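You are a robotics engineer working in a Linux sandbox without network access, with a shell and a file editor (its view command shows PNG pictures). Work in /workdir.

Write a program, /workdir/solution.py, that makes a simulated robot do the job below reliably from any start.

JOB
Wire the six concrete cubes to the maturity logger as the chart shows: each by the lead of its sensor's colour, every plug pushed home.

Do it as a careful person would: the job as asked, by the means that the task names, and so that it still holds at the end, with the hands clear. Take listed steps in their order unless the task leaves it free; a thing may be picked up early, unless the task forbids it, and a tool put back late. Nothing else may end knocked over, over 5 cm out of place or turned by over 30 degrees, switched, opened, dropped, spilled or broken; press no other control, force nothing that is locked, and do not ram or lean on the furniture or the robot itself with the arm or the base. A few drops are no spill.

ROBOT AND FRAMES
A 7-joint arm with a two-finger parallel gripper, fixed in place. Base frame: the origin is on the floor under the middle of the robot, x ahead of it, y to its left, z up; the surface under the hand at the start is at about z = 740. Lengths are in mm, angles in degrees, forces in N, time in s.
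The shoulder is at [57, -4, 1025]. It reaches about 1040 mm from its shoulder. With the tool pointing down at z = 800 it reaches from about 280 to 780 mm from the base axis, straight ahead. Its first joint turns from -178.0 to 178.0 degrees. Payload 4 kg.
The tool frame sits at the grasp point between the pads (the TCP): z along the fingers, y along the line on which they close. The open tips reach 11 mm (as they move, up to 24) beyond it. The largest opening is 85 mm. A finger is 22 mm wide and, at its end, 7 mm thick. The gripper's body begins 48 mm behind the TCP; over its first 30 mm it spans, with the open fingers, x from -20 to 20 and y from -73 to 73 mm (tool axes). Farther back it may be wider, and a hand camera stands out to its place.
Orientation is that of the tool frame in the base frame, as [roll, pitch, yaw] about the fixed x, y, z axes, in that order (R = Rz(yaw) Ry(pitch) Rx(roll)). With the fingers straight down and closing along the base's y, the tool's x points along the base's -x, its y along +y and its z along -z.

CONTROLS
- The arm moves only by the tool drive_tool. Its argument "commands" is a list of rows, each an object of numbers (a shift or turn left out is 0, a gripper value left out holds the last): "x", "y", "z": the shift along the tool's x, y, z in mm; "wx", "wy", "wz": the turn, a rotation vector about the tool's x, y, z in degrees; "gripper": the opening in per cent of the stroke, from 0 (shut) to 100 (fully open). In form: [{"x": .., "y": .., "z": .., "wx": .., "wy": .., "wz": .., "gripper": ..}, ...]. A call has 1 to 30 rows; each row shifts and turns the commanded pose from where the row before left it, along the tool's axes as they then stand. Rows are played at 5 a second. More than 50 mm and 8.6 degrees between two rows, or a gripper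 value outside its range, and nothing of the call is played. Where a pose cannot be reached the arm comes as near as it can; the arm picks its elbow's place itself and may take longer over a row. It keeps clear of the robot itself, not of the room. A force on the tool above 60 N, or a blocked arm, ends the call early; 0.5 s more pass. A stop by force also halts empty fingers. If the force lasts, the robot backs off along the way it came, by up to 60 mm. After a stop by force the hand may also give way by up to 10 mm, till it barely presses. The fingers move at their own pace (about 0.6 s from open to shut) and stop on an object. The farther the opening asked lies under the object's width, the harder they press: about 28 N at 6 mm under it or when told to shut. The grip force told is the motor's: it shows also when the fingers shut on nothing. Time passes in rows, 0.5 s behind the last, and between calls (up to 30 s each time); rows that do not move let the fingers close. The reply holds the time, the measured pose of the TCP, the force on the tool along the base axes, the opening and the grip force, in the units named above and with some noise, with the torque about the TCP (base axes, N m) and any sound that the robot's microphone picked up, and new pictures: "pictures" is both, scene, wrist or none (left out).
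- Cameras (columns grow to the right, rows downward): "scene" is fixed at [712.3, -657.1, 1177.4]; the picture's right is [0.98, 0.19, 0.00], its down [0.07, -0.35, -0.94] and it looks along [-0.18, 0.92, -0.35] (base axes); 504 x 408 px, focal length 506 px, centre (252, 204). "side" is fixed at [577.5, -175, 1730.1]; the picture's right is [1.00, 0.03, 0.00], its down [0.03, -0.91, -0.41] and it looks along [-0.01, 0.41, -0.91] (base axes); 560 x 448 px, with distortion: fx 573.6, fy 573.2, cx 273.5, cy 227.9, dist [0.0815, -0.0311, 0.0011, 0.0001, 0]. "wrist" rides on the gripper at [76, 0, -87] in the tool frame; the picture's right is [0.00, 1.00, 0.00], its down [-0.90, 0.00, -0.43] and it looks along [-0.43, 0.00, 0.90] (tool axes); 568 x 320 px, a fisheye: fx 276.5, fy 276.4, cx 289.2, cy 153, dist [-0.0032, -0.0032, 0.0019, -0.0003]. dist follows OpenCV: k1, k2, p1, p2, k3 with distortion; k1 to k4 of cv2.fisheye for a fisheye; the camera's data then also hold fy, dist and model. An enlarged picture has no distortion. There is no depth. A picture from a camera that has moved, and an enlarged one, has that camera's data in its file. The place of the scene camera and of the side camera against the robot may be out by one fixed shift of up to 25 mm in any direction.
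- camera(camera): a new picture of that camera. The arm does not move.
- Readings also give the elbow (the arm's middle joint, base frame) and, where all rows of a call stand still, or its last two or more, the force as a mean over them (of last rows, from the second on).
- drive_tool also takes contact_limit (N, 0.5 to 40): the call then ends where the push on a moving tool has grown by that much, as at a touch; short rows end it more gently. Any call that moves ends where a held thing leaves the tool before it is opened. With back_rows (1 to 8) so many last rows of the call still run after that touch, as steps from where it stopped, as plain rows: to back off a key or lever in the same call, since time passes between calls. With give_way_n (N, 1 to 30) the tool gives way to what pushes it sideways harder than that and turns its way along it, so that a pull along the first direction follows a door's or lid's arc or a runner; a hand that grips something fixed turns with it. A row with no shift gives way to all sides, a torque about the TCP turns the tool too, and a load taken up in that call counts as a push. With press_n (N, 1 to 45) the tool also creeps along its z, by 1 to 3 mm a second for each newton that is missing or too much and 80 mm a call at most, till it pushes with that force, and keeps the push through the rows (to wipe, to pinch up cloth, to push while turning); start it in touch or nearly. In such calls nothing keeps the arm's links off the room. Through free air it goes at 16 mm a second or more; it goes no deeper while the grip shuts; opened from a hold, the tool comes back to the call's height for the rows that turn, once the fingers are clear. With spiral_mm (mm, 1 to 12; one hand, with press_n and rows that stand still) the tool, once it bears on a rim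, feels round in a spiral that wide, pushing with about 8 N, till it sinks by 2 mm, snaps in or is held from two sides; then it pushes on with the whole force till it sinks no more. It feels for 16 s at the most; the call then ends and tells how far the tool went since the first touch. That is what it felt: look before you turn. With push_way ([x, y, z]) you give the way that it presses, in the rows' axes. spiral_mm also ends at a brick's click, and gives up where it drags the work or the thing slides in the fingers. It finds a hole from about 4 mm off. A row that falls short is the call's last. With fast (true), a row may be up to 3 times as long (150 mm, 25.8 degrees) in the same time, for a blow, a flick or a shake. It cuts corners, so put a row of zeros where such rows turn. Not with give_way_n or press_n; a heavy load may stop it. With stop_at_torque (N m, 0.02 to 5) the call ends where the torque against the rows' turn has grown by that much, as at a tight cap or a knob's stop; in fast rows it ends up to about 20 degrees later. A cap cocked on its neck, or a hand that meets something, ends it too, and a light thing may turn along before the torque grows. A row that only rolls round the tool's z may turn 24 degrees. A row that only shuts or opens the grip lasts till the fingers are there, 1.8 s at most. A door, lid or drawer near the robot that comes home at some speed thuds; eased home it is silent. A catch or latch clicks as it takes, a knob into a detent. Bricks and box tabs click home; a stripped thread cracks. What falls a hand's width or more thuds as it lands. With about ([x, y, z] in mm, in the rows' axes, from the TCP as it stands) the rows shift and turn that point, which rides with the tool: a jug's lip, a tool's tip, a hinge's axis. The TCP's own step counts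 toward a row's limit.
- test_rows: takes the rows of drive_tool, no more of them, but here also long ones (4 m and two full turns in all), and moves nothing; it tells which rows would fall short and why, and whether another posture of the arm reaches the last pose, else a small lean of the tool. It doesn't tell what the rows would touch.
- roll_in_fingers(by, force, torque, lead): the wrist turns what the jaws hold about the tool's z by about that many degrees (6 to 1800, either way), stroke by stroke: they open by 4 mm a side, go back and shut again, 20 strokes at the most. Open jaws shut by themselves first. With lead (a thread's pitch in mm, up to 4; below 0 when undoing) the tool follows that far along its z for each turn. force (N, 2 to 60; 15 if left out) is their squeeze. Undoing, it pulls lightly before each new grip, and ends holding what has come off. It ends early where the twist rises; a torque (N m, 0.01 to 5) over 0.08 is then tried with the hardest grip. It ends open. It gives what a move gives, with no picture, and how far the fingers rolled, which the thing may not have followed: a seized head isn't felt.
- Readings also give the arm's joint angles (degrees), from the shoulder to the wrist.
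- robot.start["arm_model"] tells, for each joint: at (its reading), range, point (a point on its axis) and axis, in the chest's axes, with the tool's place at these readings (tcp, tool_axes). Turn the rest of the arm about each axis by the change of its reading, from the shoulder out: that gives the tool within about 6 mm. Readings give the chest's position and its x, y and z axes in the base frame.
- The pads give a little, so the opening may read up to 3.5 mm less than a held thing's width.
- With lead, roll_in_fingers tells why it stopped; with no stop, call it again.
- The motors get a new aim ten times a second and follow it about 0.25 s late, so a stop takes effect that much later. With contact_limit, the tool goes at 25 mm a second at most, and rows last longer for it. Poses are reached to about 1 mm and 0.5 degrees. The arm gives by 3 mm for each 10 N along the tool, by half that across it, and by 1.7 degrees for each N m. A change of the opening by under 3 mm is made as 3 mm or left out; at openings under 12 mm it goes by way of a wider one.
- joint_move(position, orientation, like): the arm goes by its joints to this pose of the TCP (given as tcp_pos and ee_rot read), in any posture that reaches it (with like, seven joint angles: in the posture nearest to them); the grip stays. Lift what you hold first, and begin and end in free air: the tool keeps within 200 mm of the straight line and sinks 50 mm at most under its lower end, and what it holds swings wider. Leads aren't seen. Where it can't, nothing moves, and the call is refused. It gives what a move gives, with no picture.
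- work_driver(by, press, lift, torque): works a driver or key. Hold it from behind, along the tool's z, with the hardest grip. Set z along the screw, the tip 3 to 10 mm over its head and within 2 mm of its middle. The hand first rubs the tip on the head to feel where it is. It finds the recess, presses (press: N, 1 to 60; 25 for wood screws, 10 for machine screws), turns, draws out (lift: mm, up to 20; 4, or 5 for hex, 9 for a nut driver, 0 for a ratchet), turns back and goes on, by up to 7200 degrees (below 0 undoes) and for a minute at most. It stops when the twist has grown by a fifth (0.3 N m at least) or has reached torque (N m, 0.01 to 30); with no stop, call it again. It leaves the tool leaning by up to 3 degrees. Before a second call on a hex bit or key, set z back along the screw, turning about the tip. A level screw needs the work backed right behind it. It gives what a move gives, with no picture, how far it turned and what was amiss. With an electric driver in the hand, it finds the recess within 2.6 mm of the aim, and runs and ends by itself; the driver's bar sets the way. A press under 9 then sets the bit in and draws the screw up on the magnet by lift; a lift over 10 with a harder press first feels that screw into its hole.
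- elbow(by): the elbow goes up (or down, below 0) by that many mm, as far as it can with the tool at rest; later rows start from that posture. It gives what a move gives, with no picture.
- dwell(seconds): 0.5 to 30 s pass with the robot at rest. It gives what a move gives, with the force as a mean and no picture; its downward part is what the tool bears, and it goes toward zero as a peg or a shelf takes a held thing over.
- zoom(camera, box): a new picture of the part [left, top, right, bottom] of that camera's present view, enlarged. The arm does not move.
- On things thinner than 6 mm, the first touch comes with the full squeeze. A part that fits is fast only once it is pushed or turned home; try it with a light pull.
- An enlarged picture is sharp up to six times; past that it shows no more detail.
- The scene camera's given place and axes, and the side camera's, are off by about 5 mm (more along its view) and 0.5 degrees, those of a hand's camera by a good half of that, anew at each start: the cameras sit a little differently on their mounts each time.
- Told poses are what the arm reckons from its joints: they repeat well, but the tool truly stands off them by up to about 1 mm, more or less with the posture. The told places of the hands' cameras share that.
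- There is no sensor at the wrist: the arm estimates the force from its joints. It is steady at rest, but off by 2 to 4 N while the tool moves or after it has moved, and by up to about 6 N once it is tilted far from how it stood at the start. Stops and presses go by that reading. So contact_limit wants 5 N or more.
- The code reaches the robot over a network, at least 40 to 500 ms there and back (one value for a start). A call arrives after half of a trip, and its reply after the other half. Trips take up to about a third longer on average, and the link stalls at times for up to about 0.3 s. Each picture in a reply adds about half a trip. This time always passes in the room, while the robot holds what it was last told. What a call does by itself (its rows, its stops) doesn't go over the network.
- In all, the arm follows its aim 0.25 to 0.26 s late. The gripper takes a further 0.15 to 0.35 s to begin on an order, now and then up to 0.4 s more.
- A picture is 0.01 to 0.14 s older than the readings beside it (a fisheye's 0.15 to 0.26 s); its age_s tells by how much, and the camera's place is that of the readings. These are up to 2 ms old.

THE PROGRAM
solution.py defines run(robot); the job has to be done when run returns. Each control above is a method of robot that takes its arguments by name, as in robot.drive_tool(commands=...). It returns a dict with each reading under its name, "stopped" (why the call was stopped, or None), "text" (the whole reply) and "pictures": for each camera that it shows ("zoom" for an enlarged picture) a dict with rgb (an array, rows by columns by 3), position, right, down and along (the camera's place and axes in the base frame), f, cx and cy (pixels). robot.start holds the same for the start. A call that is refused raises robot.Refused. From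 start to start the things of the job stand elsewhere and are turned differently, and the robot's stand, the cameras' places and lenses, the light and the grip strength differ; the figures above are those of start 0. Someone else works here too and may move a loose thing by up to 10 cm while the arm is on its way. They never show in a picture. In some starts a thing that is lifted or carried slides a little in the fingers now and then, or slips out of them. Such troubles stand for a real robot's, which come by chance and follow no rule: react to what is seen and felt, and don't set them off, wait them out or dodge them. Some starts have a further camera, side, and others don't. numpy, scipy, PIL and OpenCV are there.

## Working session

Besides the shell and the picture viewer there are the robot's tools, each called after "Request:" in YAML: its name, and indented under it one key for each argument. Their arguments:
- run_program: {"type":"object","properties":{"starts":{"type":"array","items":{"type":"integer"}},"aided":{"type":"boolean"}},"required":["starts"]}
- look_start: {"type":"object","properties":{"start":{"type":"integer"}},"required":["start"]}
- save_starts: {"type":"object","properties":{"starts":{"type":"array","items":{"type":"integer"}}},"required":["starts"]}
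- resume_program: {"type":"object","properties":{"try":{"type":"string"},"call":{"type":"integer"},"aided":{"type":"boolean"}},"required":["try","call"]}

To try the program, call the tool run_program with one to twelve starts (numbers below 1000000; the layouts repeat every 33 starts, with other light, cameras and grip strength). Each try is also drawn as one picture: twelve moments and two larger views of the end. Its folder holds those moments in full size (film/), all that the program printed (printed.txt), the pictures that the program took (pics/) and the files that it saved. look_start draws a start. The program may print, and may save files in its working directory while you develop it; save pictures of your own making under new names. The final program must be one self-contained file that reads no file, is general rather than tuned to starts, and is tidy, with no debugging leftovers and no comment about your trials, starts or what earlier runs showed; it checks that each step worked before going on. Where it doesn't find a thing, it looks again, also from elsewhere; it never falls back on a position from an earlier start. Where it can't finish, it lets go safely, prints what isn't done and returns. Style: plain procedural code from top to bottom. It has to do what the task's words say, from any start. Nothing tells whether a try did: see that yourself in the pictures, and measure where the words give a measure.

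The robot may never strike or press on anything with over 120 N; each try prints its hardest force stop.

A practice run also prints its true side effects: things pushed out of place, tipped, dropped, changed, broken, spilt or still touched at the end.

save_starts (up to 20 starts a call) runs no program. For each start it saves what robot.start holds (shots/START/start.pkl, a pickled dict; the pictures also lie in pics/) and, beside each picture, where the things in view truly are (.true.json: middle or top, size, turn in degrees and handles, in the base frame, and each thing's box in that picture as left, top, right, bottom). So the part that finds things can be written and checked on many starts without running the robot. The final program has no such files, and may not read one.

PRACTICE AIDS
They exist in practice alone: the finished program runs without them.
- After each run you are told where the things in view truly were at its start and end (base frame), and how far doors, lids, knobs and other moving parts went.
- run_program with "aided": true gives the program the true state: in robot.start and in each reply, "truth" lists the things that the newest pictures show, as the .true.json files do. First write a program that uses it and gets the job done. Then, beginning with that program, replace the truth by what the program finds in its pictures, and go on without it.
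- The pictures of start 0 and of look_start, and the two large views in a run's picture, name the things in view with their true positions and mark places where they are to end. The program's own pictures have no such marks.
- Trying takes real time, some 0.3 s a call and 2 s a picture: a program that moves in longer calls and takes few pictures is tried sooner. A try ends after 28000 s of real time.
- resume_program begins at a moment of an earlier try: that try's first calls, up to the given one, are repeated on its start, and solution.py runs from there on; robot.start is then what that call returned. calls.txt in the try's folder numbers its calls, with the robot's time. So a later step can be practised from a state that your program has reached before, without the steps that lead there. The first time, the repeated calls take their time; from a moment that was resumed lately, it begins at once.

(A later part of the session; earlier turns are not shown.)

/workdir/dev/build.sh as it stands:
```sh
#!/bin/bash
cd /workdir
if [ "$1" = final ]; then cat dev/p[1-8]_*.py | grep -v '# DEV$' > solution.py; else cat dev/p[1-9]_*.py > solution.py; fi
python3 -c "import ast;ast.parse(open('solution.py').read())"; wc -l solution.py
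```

View /workdir/dev/a.png

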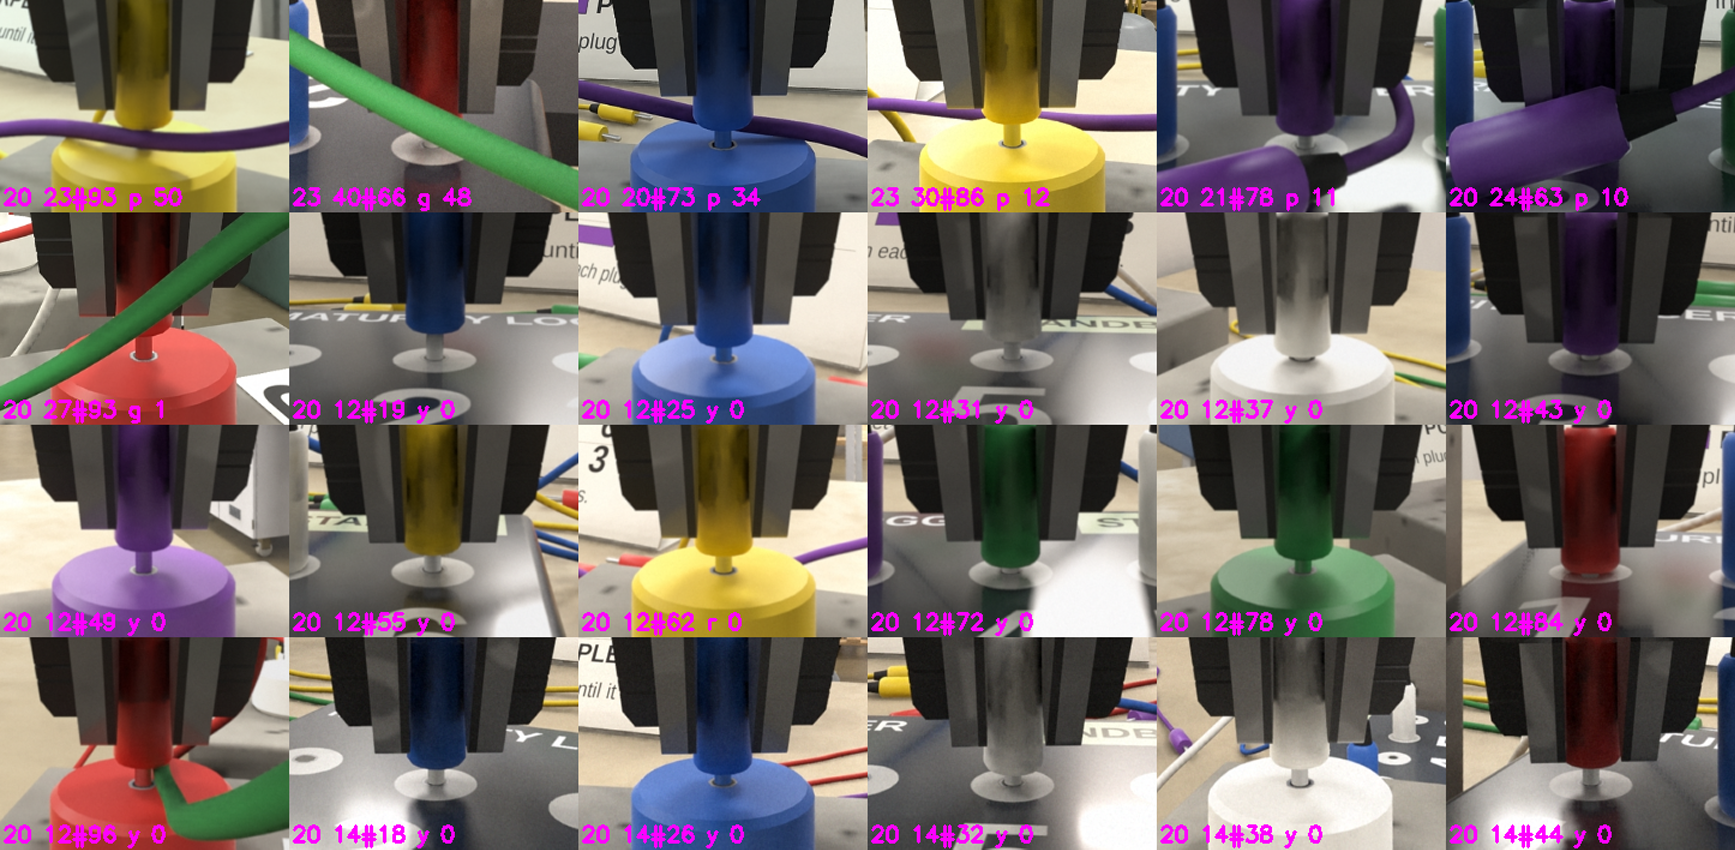

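```bash
cd /workdir; bash dev/build.sh; wc -l dev/p*.py solution.py; cat dev/p1_core.py
```

```text
1705 solution.py
   549 dev/p1_core.py
    84 dev/p2_see.py
    99 dev/p3_things.py
    71 dev/p4_chart.py
    98 dev/p5_plugs.py
    87 dev/p6_survey.py
   399 dev/p7_pick.py
   291 dev/p8_plug.py
    27 dev/p9_dev.py
    13 dev/pics.py
  1705 solution.py
  3423 total
"""Wire six concrete cubes to the maturity logger as its chart shows."""
from itertools import permutations, product

import cv2
import numpy as np
from scipy.optimize import least_squares, linear_sum_assignment, minimize
from scipy.spatial.distance import cdist
from scipy.spatial.transform import Rotation

# Sizes of the things on the bench, in mm.
BENCH_Z = 740.0
LOGGER_TOP = BENCH_Z + 51.3
CUBE_SIDE = 100.0
CUBE_TOP = BENCH_Z + CUBE_SIDE
SENSOR_TOP = CUBE_TOP + 15.3
SENSOR_RADIUS = 18.7
RING_RADIUS = 8.7
HOLE_RADIUS = 2.3
SOCKET_PITCH = 33.0
PLUG_RADIUS = 6.0
PLUG_Z = BENCH_Z + PLUG_RADIUS
BOOT_RADIUS = 3.8
BOOT_END, BARREL_BACK, BARREL_FRONT, PIN_TIP = -26.0, -18.0, 12.0, 26.0  # from the plug's middle
CHART_SIZE = (430.0, 305.0)
CHART_LEAN = 30.0
CHART_ROWS = 229.0 - 32.8 * np.arange(6)
SWATCH_COLUMN, SWATCH_SIZE, DIGIT_COLUMN = -64.0, (60.0, 18.0), 127.0
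UP = np.array([0.0, 0.0, 1.0])
POST = (np.array([-90.0, 200.0, 1000.0]), np.eye(3), np.array([50.0, 50.0, 1000.0]))  # on the robot's stand
BENCH = (UP * BENCH_Z / 2, np.eye(3), np.array([2000.0, 2000.0, BENCH_Z / 2]))

# The hand, in mm and degrees.
CAMERA_PLACE = np.array([76.0, 0.0, -87.0])
PAD_HALF, PAD_END = 11.0, 23.1
PAD_CORNER = np.array([PAD_HALF, 0.0, PAD_END])
OPENING, LOOSE_OPENING = 24.0, 16.0
PICK_TILT = 50.0
PINCH = 9.0  # how far behind its middle a plug is held
HOVER = 55.0
CARRY_HEIGHT = 870.0
PUSHES = [(18, 0, 0), (30, 0, 0), (36, 0, 0), (38, -3, 0), (40, 3, 0), (42, 0, -3), (44, 0, 3), (46, -5, 0), (48, 5, 0),
          (50, 0, -5), (50, 0, 5), (52, 0, 0)]  # forces in N on a plug: down, along the hand's facing and across it
GIVE = 0.45  # mm that the arm gives for each N
SWIVELS, FLIPS = np.tile(np.arange(-60, 61, 15.0), 2), np.repeat([0, 180], 9)  # the arm's postures for one pose
ROUGH_HAND = np.array([(10, 0, 22, 22), (0, 25, 0, 24), (0, -25, 0, 24), (0, 48, -50, 26), (0, -48, -50, 26), (0, 0, -60, 35),
                       (-35, 0, -88, 26), (78, 0, -88, 22), (58, 0, -150, 40), (0, 0, -125, 44), (0, 0, -185, 44),
                       (0, 0, -245, 44), (0, 0, -310, 60)], float)  # balls [x, y, z, radius] that cover the hand

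# Views in which to look for plugs: along the row, away from the robot, the camera's distance and the least score.
FIRST_VIEWS = [(0, 175, 380, 0.5), (-180, 200, 330, 0.5), (180, 200, 330, 0.5)]
MORE_VIEWS = [(0, 220, 300, 0.33), (0, 100, 280, 0.33), (-260, 160, 330, 0.33), (260, 160, 330, 0.33), (-420, 160, 330, 0.4),
              (420, 160, 330, 0.4), (-200, -40, 330, 0.4), (200, -40, 330, 0.4)]

# Each lead colour's hue, how far that may be off, and the saturation under which it isn't that colour.
HUES = {"red": (2, 10, 0.35), "yellow": (58, 12, 0.2), "green": (130, 28, 0.25),
        "blue": (214, 18, 0.3), "purple": (277, 24, 0.25)}
COLOURS = [*HUES, "white"]

# The digits 1 to 6 as pen strokes.
DIGITS = [[(1, 4), (5, 1), (5, 15), (1, 15), (9, 15)],
          [(1, 4), (3, 1), (7, 1), (9, 4), (8, 7), (2, 12), (1, 15), (9, 15)],
          [(1, 4), (3, 1), (7, 1), (9, 4), (5, 8), (9, 11), (7, 15), (3, 15), (1, 12)],
          [(7, 15), (7, 1), (1, 11), (9, 11)],
          [(8, 1), (2, 1), (1, 8), (5, 6), (9, 9), (8, 14), (4, 15), (1, 13)],
          [(9, 3), (6, 1), (2, 3), (1, 10), (3, 15), (7, 15), (9, 11), (7, 7), (1, 9)]]


# ---------------------------------------------------------------- geometry

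def wrap(degrees):
    return (degrees + 180.0) % 360.0 - 180.0


def heading(vector):
    vector = np.asarray(vector, float)
    return np.degrees(np.arctan2(vector[..., 1], vector[..., 0]))


def level(degrees):
    """The horizontal unit vector with this heading."""
    angle = np.radians(degrees)
    return np.stack([np.cos(angle), np.sin(angle), np.zeros_like(angle)], -1)


def hand_axes(pose):
    """The tool's axes for poses [x, y, z, facing, tilt, roll].

    The camera's side of the hand points to the heading 'facing'; 'tilt' swings the
    fingers towards that heading and 'roll' leans the hand sideways about it.
    """
    pose = np.asarray(pose, float)
    angles = np.stack([pose[..., 3], pose[..., 5], -pose[..., 4]], -1)
    return Rotation.from_euler("ZXY", angles, degrees=True).as_matrix() * [1, -1, -1]


def pose_with(point, place, facing, tilt, roll=0.0):
    """The poses that put a point given in the tool's frame at a place."""
    angles = np.stack(np.broadcast_arrays(facing, tilt, roll), -1).astype(float)
    pose = np.concatenate([np.zeros_like(angles), angles], -1)
    pose[..., :3] = place - (hand_axes(pose) @ np.asarray(point, float)[..., None])[..., 0]
    return pose


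def shifted(pose, by):
    pose = np.array(pose, float)
    pose[..., :3] += by
    return pose


def pose_from(place, axes):
    angles = Rotation.from_matrix(axes * [1, -1, -1]).as_euler("ZXY", degrees=True)
    return np.concatenate([place, angles[..., [0, 2, 1]] * [1, -1, 1]], -1)


def present_pose(job):
    reading = job["reading"]
    return pose_from(reading["tcp_pos"], Rotation.from_euler("xyz", reading["ee_rot"], degrees=True).as_matrix())


def in_base(poses, points):
    """Where points given in the tool's frame are, for each pose."""
    return poses[..., None, :3] + np.asarray(points, float) @ np.swapaxes(hand_axes(poses), -1, -2)


def combinations(*choices):
    """Every combination of the choices, as one flat array for each."""
    return [values.ravel().astype(float) for values in np.meshgrid(*choices)]


def to_bench(job, points):
    """Base frame to bench frame: along the row of sockets, away from the robot, up."""
    return (np.asarray(points, float) - job["origin"]) @ job["bench"]


def from_bench(job, points):
    return np.asarray(points, float) @ job["bench"].T + job["origin"]


# ---------------------------------------------------------------- pictures

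def camera_axes(picture):
    return np.array([picture["right"], picture["down"], picture["along"]], float).T


def project(picture, points):
    """The pixels at which points show."""
    seen = (np.asarray(points, float) - picture["position"]) @ camera_axes(picture)
    off_axis = np.maximum(np.hypot(seen[..., 0], seen[..., 1]), 1e-9)
    if picture.get("model") == "fisheye":
        scale = np.arctan2(off_axis, seen[..., 2]) / off_axis
    else:
        scale = 1 / np.maximum(seen[..., 2], 1e-3)
    return seen[..., :2] * (scale * picture["f"])[..., None] + [picture["cx"], picture["cy"]]


def sight_lines(picture, pixels):
    flat = (np.asarray(pixels, float) - [picture["cx"], picture["cy"]]) / picture["f"]
    if picture.get("model") == "fisheye":
        angle = np.maximum(np.linalg.norm(flat, axis=-1, keepdims=True), 1e-9)
        lines = np.concatenate([flat * np.sin(angle) / angle, np.cos(angle)], -1)
    else:
        lines = np.concatenate([flat, np.ones_like(flat[..., :1])], -1)
    lines = lines @ camera_axes(picture).T
    return lines / np.linalg.norm(lines, axis=-1, keepdims=True)


def at_height(picture, pixels, z):
    """The points at height z that show at these pixels."""
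    lines = sight_lines(picture, pixels)
    return picture["position"] + lines * (z - picture["position"][2]) / lines[..., 2:]


def sample(picture, points, image=None):
    """The picture's colours at a grid of points; NaN outside the picture."""
    pixels = (project(picture, points) - 0.5).astype(np.float32)
    image = picture["rgb"] if image is None else image
    return cv2.remap(image.astype(np.float32), pixels[..., 0], pixels[..., 1], cv2.INTER_LINEAR,
                     borderMode=cv2.BORDER_CONSTANT, borderValue=(np.nan,) * 4)


def plane_grid(centre, right, down, half_width, half_height, step):
    """A grid of points on a plane, in rows and columns like a picture of it."""
    across = np.arange(-round(half_width / step), round(half_width / step) + 1) * step
    along = np.arange(-round(half_height / step), round(half_height / step) + 1) * step
    return centre + across[None, :, None] * right + along[:, None, None] * down


def top_grid(centre, half, step, facing=0.0):
    return plane_grid(centre, level(facing), level(facing - 90), half, half, step)


def corrected(picture, error):
    """The picture with the hand camera's mounting error taken out."""
    axes = camera_axes(picture)
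    turned = axes @ Rotation.from_rotvec(error[3:], degrees=True).as_matrix()
    return dict(picture, position=np.array(picture["position"]) + axes @ error[:3],
                right=turned[:, 0], down=turned[:, 1], along=turned[:, 2])


def close_up(job, centre, radius):
    """An enlarged picture, by the hand camera, of a ball round a place."""
    note(job, job["robot"].dwell(seconds=0.5))
    lens, pose = job["lens"], present_pose(job)
    axes = hand_axes(pose)
    in_tool = (np.asarray(centre, float) - pose[:3]) @ axes
    column, row = project(lens, in_tool)
    half = lens["f"] * np.arctan(radius / np.linalg.norm(in_tool - lens["position"]))
    height, width = lens["rgb"].shape[:2]
    half = min(max(half, 30.0), height / 2)
    column, row = np.clip(column, half, width - half), np.clip(row, half, height - half)
    box = [float(v) for v in (column - half, row - half, column + half, row + half)]
    picture = job["robot"].zoom(camera="wrist", box=box)["pictures"]["zoom"]
    keep(job, picture)  # DEV
    return corrected(picture, job["camera error"])


def lens_in_tool(job):
    """The hand camera's plain picture, with its place and axes in the tool's frame."""
    picture, pose = job["reading"]["pictures"]["wrist"], present_pose(job)
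    axes = hand_axes(pose)
    lens = dict(picture, position=(np.array(picture["position"]) - pose[:3]) @ axes)
    for name in ("right", "down", "along"):
        lens[name] = np.array(picture[name]) @ axes
    return lens


# ---------------------------------------------------------------- reach and room

def arm_sizes(start):
    model = start["arm_model"]
    points = np.array(model["point"]) + start["chest position"]
    tcp = np.array(model["tcp"]) + start["chest position"]
    return {"shoulder": np.array([points[0, 0], points[0, 1], points[1, 2]]),
            "upper": np.linalg.norm(points[3] - points[1]),
            "fore": np.linalg.norm(points[5] - points[3]),
            "hand": np.linalg.norm(tcp - points[5]),
            "range": np.array(model["range"])}


def turned(axis, angles):
    """The matrices of turns about the y or z axis."""
    cos, sin = np.cos(np.radians(angles)), np.sin(np.radians(angles))
    one, nil = np.ones_like(cos), np.zeros_like(cos)
    rows = [[cos, nil, sin], [nil, one, nil], [-sin, nil, cos]] if axis == "y" else [[cos, -sin, nil], [sin, cos, nil], [nil, nil, one]]
    return np.moveaxis(np.array(rows), (0, 1), (-2, -1))


def ball_joint(axes):
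    """The angles about z, y and z that give these axes."""
    return np.degrees([np.arctan2(axes[..., 1, 2], axes[..., 0, 2]), np.arccos(np.clip(axes[..., 2, 2], -1, 1)),
                       np.arctan2(axes[..., 2, 1], -axes[..., 2, 0])])


def postures(job, poses):
    """For each pose and each posture of elbow and wrist: the joint angles, and their least distance from a limit."""
    arm, poses = job["arm"], np.atleast_2d(poses)[:, None]
    axes = hand_axes(poses[:, 0])[:, None]
    wrist = poses[..., :3] - arm["hand"] * axes[..., 2] - arm["shoulder"]
    span, upper, fore = np.linalg.norm(wrist, axis=-1), arm["upper"], arm["fore"]
    bend = np.arccos(np.clip((span ** 2 - upper ** 2 - fore ** 2) / (2 * upper * fore), -1, 1))
    rise, bend = np.degrees([np.arctan2(fore * np.sin(bend), upper + fore * np.cos(bend)), bend])
    upper_axes = (turned("z", heading(wrist)) @ turned("y", np.degrees(np.arccos(wrist[..., 2] / span)))
                  @ turned("z", SWIVELS) @ turned("y", -rise))
    swing, lean, twist = ball_joint(upper_axes)
    back = np.abs(wrap(swing - heading(wrist))) > 90
    roll, flex, spin = ball_joint(np.swapaxes(upper_axes @ turned("y", bend), -1, -2) @ axes * [-1, -1, 1])
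    joints = np.stack([wrap(swing + 180 * back), np.where(back, -lean, lean), wrap(180 * back - twist), bend + 0 * twist,
                       wrap(FLIPS - roll), np.where(FLIPS, -flex, flex), wrap(FLIPS - spin)], -1)
    spare = np.minimum(joints - arm["range"][:, 0], arm["range"][:, 1] - joints).min(-1)
    elbow_room = room_for((arm["shoulder"] + upper * upper_axes[..., 2])[..., None, :], 110, job["walls"])
    return joints, np.minimum.reduce([spare, joints[..., 3] - 15, flex - 10, elbow_room / 4 + 2])


def spare_along(job, stages):
    """For each posture, the least distance from a limit while the hand passes through a few stages, each a set of poses."""
    joints, spares = zip(*[postures(job, poses) for poses in stages])
    jumps = np.ptp(joints, axis=0).max(-1) > 90
    return np.minimum(np.min(spares, 0), 20) - 0.06 * np.abs(SWIVELS) - 20 * jumps


def spare_at(job, poses, heights=(0.0,)):
    """For each pose and posture, the least distance from a limit while the hand rises by these heights."""
    return spare_along(job, [shifted(poses, UP * height) for height in heights])


def poses_at(job, joints):
    """The poses that rows of joint angles give."""
    arm = job["arm"]
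    upper = Rotation.from_euler("ZYZ", joints[:, :3] * [1, 1, -1], degrees=True)
    fore = upper * Rotation.from_euler("Y", joints[:, 3:4], degrees=True)
    axes = (fore * Rotation.from_euler("ZYZ", joints[:, 4:] * [-1, 1, -1], degrees=True)).as_matrix() * [-1, -1, 1]
    wrist = arm["shoulder"] + arm["upper"] * upper.apply(UP) + arm["fore"] * fore.apply(UP)
    return pose_from(wrist + arm["hand"] * axes[:, :, 2], axes)


def hand_balls(opening):
    """Balls [x, y, z, radius] in the tool's frame that cover the hand."""
    inner = opening / 2
    balls = [(x, inner + 3.5, z, 3.5) for x in (-7.5, 0, 7.5) for z in (19.5, 12, 4, -4, -11)]
    balls += [(x, inner + 10, z, 4) for x in (-6, 6) for z in (13, 4, -5)]
    for part in np.linspace(0, 1, 6):
        balls += [(x, (inner + 20) * (1 - part) + 61 * part, -20 - 42 * part, 7) for x in (-8, 8)]
        balls += [(x, (inner + 6) * (1 - part) + 14 * part, -20 - 45 * part, 7) for x in (-13, 13)]
    balls += [(0, 45, -70, 14), (0, 22, -72, 20)]
    balls += [(-45, 9, z, 11) for z in (-74, -86, -98)] + [(60, 30, -154, 20)]
    balls += [(x, -y, z, radius) for x, y, z, radius in balls]
    balls += [(80, 0, -84, 19), (55, 0, -99, 10), (60, 0, -154, 20)]
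    balls += [(27 * np.cos(a), 27 * np.sin(a), -94, 11) for a in np.arange(12) * np.pi / 6]
    balls += [(0, 0, z, 42) for z in range(-125, -280, -30)] + [(0, 0, -310, 60)]
    return np.array(balls, float)


def block(centre, facing, size, lean=0.0):
    """An obstacle: a box with its middle, its axes and half its size."""
    axes = Rotation.from_euler("ZX", [facing, -lean], degrees=True).as_matrix()
    return np.asarray(centre, float), axes, np.asarray(size, float) / 2


def room_for(points, radii, blocks):
    """The least gap between each set of balls and the obstacles."""
    gap = np.full(points.shape[:-2], np.inf)
    for centre, axes, half in blocks:
        beyond = np.abs((points - centre) @ axes) - half
        distance = np.linalg.norm(np.maximum(beyond, 0), axis=-1) + np.minimum(beyond.max(-1), 0)
        gap = np.minimum(gap, (distance - radii).min(-1))
    return gap


def hand_room(job, poses, opening, more=()):
    """For each pose, the hand's gap to the things on the bench and to the bench itself."""
    balls = hand_balls(opening)
    points = in_base(np.atleast_2d(poses), balls[:, :3])
    gap = room_for(points, balls[:, 3], [*job["obstacles"].values(), *more])
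    behind_pads = balls[:, 2] < -15
    above_bench = (points[:, behind_pads, 2] - balls[behind_pads, 3]).min(1) - BENCH_Z
    return np.minimum(gap, above_bench)


def rough_room(job, poses):
    """For each pose, roughly the hand's gap to the bench, the things on it and the leads that stand up from them."""
    return room_for(in_base(poses, ROUGH_HAND[:, :3]), ROUGH_HAND[:, 3], [*job["obstacles"].values(), *job["cables"].values(), BENCH])


def room_between(job, ones, others, count):
    """The hand's least gap while the joints move evenly from each of some postures to each of the others."""
    return rough_room(job, poses_at(job, np.linspace(ones, others, count).reshape(-1, 7))).reshape(count, -1).min(0)


def bench_block(job, low, high):
    """An obstacle between two corners given in the bench's frame."""
    return block(from_bench(job, np.add(low, high) / 2), job["angle"], np.subtract(high, low))


# ---------------------------------------------------------------- moving

def note(job, reading):
    job["reading"] = reading
    job["clicks"] += str(reading.get("heard")).count("snap")
    return reading


def line_of_poses(start, goal, step):
    change = goal - start
    change[3] = wrap(change[3])
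    count = max(np.linalg.norm(change[:3]) / step, (np.linalg.norm(change[3:5]) + abs(change[5])) / 7.5, 1)
    return start + np.linspace(0, 1, int(np.ceil(count)) + 1)[1:, None] * change


def rows_through(start, poses):
    poses = np.vstack([start, poses])
    axes = hand_axes(poses)
    back = axes[:-1].transpose(0, 2, 1)
    shifts = (back @ np.diff(poses[:, :3], axis=0)[:, :, None])[:, :, 0]
    turns = Rotation.from_matrix(back @ axes[1:]).as_rotvec(degrees=True)
    return [dict(zip(("x", "y", "z", "wx", "wy", "wz"), map(float, row))) for row in np.c_[shifts, turns]]


def miss(job, goal):
    """How far the hand is from poses, with a degree counted as 2 mm."""
    pose = present_pose(job)
    angle = Rotation.from_matrix(hand_axes(pose).T @ hand_axes(goal)).magnitude()
    return np.linalg.norm(pose[:3] - goal[..., :3], axis=-1) + 2 * np.degrees(angle)


def go(job, *goals, opening=None, step=40.0, **options):
    """Drive in straight lines through poses; True if nothing stopped the arm. A hand that feels its way ends at ease."""
    starts = [present_pose(job), *goals]
    rows = rows_through(starts[0], np.vstack([line_of_poses(*ends, step) for ends in zip(starts, goals)])) + [{"x": 0.0}]
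    if opening is not None:
        rows[0]["gripper"] = float(opening / 0.85)
    for first in range(0, len(rows), 30):
        if note(job, job["robot"].drive_tool(commands=rows[first:first + 30], **options))["stopped"]:
            return False
    if "contact_limit" in options and 1.5 < miss(job, goals[-1]) < 30:
        note(job, job["robot"].drive_tool(commands=rows_through(goals[-1], line_of_poses(goals[-1], present_pose(job), 20))))
    return True


def set_fingers(job, opening):
    rows = [{"gripper": float(opening / 0.85)}, {"x": 0.0}, {"x": 0.0}]
    return note(job, job["robot"].drive_tool(commands=rows))["gripper_width"]


def stages_between(job, start, goal, turn, berth):
    """Poses on the way to a goal.

    With a berth, an end at the row of sockets is passed that far behind the row, and the hand turns before it leaves the
    logger's back, where a lead hangs slack and can't wind round it.
    """
    legs = [[start], [np.r_[goal[:3], start[3] + turn, goal[4:]]]]
    if berth:
        ends = to_bench(job, [start[:3], goal[:3]])
        middle = np.clip(min(ends[:, 0], key=abs), -80, 80)
        for leg, (along, away, z) in zip(legs, ends):
            if away < berth - 30:
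                places = [[along + np.clip((middle - along) / 3, -60, 60), berth, z], [middle, berth + 30, z]]
                leg += [np.r_[place, leg[0][3:]] for place in from_bench(job, places)]
    corners = legs[0] + legs[1][::-1]
    counts = [int(max(np.linalg.norm(change[:2]) / 45, np.abs(change[3:]).max() / 14)) + 2 for change in np.diff(corners, axis=0)]
    return np.vstack([np.linspace(*ends, count)[:-1] for *ends, count in zip(corners, corners[1:], counts)] + corners[-1:])


def route(job, starts, start_costs, stages, least_height, onward):
    """The cheapest ways from some postures through stages to above the last one: for each posture there, its cost and way.

    Each stage may be raised, tilted or moved in or out, and the wrist may flip at it where the hand has room to swing.
    """
    lift, tilt, outward = combinations([0, 35, 70, 110, 160, 220], [0, -20, 20, -40, 40], [0, -50, 50, -110])
    aside = 0.04 * np.abs(tilt) + 0.03 * np.abs(outward)
    twin = np.roll(np.arange(len(lift) * len(FLIPS)).reshape(len(lift), -1), len(FLIPS) // 2, 1).ravel()
    ways, totals = np.array(starts, float)[:, None], np.array(start_costs, float)
    for number, stage in enumerate(stages):
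        poses = shifted(np.tile(stage, (len(lift), 1)), outward[:, None] * level(heading(stage[:3] - job["arm"]["shoulder"])))
        poses[:, 2], poses[:, 4] = np.maximum(stage[2], least_height + lift), stage[4] + tilt
        joints, spare = postures(job, poses)
        room = rough_room(job, poses)
        costs = np.maximum(25 - room, 0) + 3 * np.maximum(8 - room, 0) + 0.015 * lift + aside * (30 if number == 0 else 1)
        costs = costs[:, None] + 0.01 * np.abs(SWIVELS)
        if number == len(stages) - 1:
            spare = np.minimum(spare, spare_at(job, stage, [0, -onward]))
            jumps = np.abs(joints - postures(job, stage)[0]).max(-1) > 90
            costs += np.maximum(14 - spare, 0) + 5000 * (jumps | (aside[:, None] > 0))
        costs, joints = (costs + np.maximum(7 - spare, 0) + 200 * np.maximum(2 - spare, 0)).ravel(), joints.reshape(-1, 7)

        alive = totals < totals.min() + 200
        sums = totals[alive, None] + cdist(ways[alive, -1], joints, "sqeuclidean") / 400
        ways, totals = np.concatenate([ways[alive][sums.argmin(0)], joints[:, None]], 1), sums.min(0) + costs
        spin = np.abs((joints - joints[twin]) @ [0, 0, 0, 0, 1, 0, 1])
        by_flip = totals[twin] + costs + 25 + joints[:, 5] ** 2 / 40 + spin / 3
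        flips = np.nonzero((by_flip < np.minimum(totals, totals.min() + 200)))[0]
        if len(flips):
            flips = flips[room_between(job, joints[twin[flips]], joints[flips], 7) > 25]
        ways[flips], totals[flips] = ways[twin[flips]], by_flip[flips]
        ways = np.concatenate([ways, joints[:, None]], 1)
    best = totals.reshape(len(lift), -1).argmin(0) * len(FLIPS) + np.arange(len(FLIPS))
    return totals[best], ways[best]


def corners_of(job, way):
    """As few of a way's postures as keep the hand near it, and as clear, when the joints move evenly between them."""
    way = np.vstack([np.linspace(one, other, int(np.abs(other - one).max() / 40) + 2)[:-1]
                     for one, other in zip(way, way[1:]) if np.any(one != other)] + [way[-1:]])
    poses, first, corners = poses_at(job, way), 0, []
    room = np.minimum(rough_room(job, poses), 30)
    while first < len(way) - 1:
        for last in range(len(way) - 1, first, -1):
            passed = poses_at(job, np.linspace(way[first], way[last], 30))
            gaps = cdist(passed[:, :3], np.vstack(np.linspace(poses[first:last, :3], poses[first + 1:last + 1, :3], 6)))
            if max(gaps.min(0).max(), gaps.min(1).max()) < 25 and np.abs(way[last] - way[first]).max() < 130:
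                if np.all(rough_room(job, passed) > room[first + gaps.argmin(1) % (last - first)] - 12):
                    break
        corners.append(way[last])
        first = last
    return corners


def ways_to(job, start, starts, start_costs, goal, with_lead, least_height, onward):
    """For each posture above a goal, the cost of the best way there and its joint angles.

    With a lead in tow, the hand keeps behind the row of sockets and turns the shorter way, where that can be done.
    """
    turn, found = wrap(goal[3] - start[3]), []
    other_turn = turn - np.copysign(360, turn)
    choices = [(turn, 130, 0), (turn, 80, 40), (other_turn, 130, 100), (turn, 0, 150)] if with_lead else [(turn, 0, 0), (other_turn, 0, 10)]
    for turn, berth, toll in choices:
        if all(costs.min() > toll + 30 for costs, _ in found):
            found.append(route(job, starts, start_costs + toll, stages_between(job, start, goal, turn, berth), least_height, onward))
    best = np.argmin([costs for costs, _ in found], 0)
    return np.min([costs for costs, _ in found], 0), [found[choice][1][posture] for posture, choice in enumerate(best)]


def move_joints(job, joints, halvings=4):
    """Move the joints evenly to these angles, in shorter pieces where the robot finds no way; True if it got there."""
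    pose = poses_at(job, joints[None])[0]
    angles = Rotation.from_matrix(hand_axes(pose)).as_euler("xyz", degrees=True)
    try:
        reading = job["robot"].joint_move(position=pose[:3].tolist(), orientation=angles.tolist(), like=joints.tolist())
    except job["robot"].Refused:
        if halvings == 0: log(job, "  REFUSED", pose, joints, np.round(job["reading"]["joint angles"]))  # DEV
        halfway = (job["reading"]["joint angles"] + joints) / 2
        return halvings > 0 and move_joints(job, halfway, halvings - 1) and move_joints(job, joints, halvings - 1)
    if np.abs(reading["joint angles"] - joints).max() > 35: log(job, "  OFF", np.round(reading["joint angles"]), joints.round())  # DEV
    if np.linalg.norm(reading["wrist_force"]) > 12: log(job, "  FORCE", np.round(reading["wrist_force"]), to_bench(job, pose[:3]).round() if "bench" in job else "")  # DEV
    return not note(job, reading)["stopped"]


def travel(job, goal, least_height=830.0, onward=0.0, later_costs=0.0):
    """Go up, over and down to a pose from which the hand is to go so far on down; True if it got there.

    The way ends where a lead in tow begins to pull.
    """
    costs, ways = ways_to(job, present_pose(job), [job["reading"]["joint angles"]], np.zeros(1), goal, holding(job), least_height, onward)
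    way = ways[np.argmin(costs + later_costs)]
    log(job, "  way", costs.min(), np.min(costs + later_costs), "n", len(corners_of(job, way)), "turn", wrap(np.diff(poses_at(job, way)[:, 3])).sum(), "flips", int((np.abs(np.diff(way[:, 4])) > 170).sum()), "top", poses_at(job, way)[:, 2].max(), "q", way[-1].round())  # DEV
    most_pull = max(13, pull(job) + 4) if holding(job) else np.inf
    for joints in corners_of(job, way):
        if not move_joints(job, joints) and job["reading"]["stopped"] or pull(job) > most_pull:
            log(job, "  STOPPED", job["reading"]["stopped"])  # DEV
            return False
    if np.linalg.norm(present_pose(job)[:2] - goal[:2]) > 40:
        return False
    if miss(job, goal) > 2 and not go(job, goal):
        log(job, "  DOWN", job["reading"]["stopped"])  # DEV
        return False
    if miss(job, goal) > 5: log(job, "  MISS", present_pose(job) - goal, job["reading"]["wrist_force"])  # DEV
    return miss(job, goal) < 10


def holding(job):
    return job["reading"]["gripper_width"] > 0.8 and job["reading"]["gripper_force"] > 5


def pull(job):
    return np.linalg.norm(job["reading"]["wrist_force"])


def look_at(job, target, distance, radius, slope=0.0, facing=None):
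    """A picture of a place from about this distance and slope off the vertical."""
    facing = heading(target - job["arm"]["shoulder"]) if facing is None else facing
    turn, lean, farther = combinations(np.arange(-90, 91, 15), np.arange(-30, 46, 5), [0, 40, 80, 140])
    aim = CAMERA_PLACE + (distance + farther)[:, None] * [-np.sin(np.radians(18)), 0, np.cos(np.radians(18))]
    poses = pose_with(aim, target, facing + turn, slope + lean + 18)
    cost = np.abs(lean) + 0.1 * np.abs(turn) + 0.15 * farther + 20 * np.maximum(6 - spare_at(job, poses).max(1), 0)
    cost += 5 * np.maximum(30 - hand_room(job, poses, 85, job["cables"].values()), 0)
    if miss(job, poses[cost.argmin()]) > 5:
        travel(job, poses[cost.argmin()])
    if job["reading"]["gripper_width"] < 80:
        set_fingers(job, 85)
    return close_up(job, target, radius)
```

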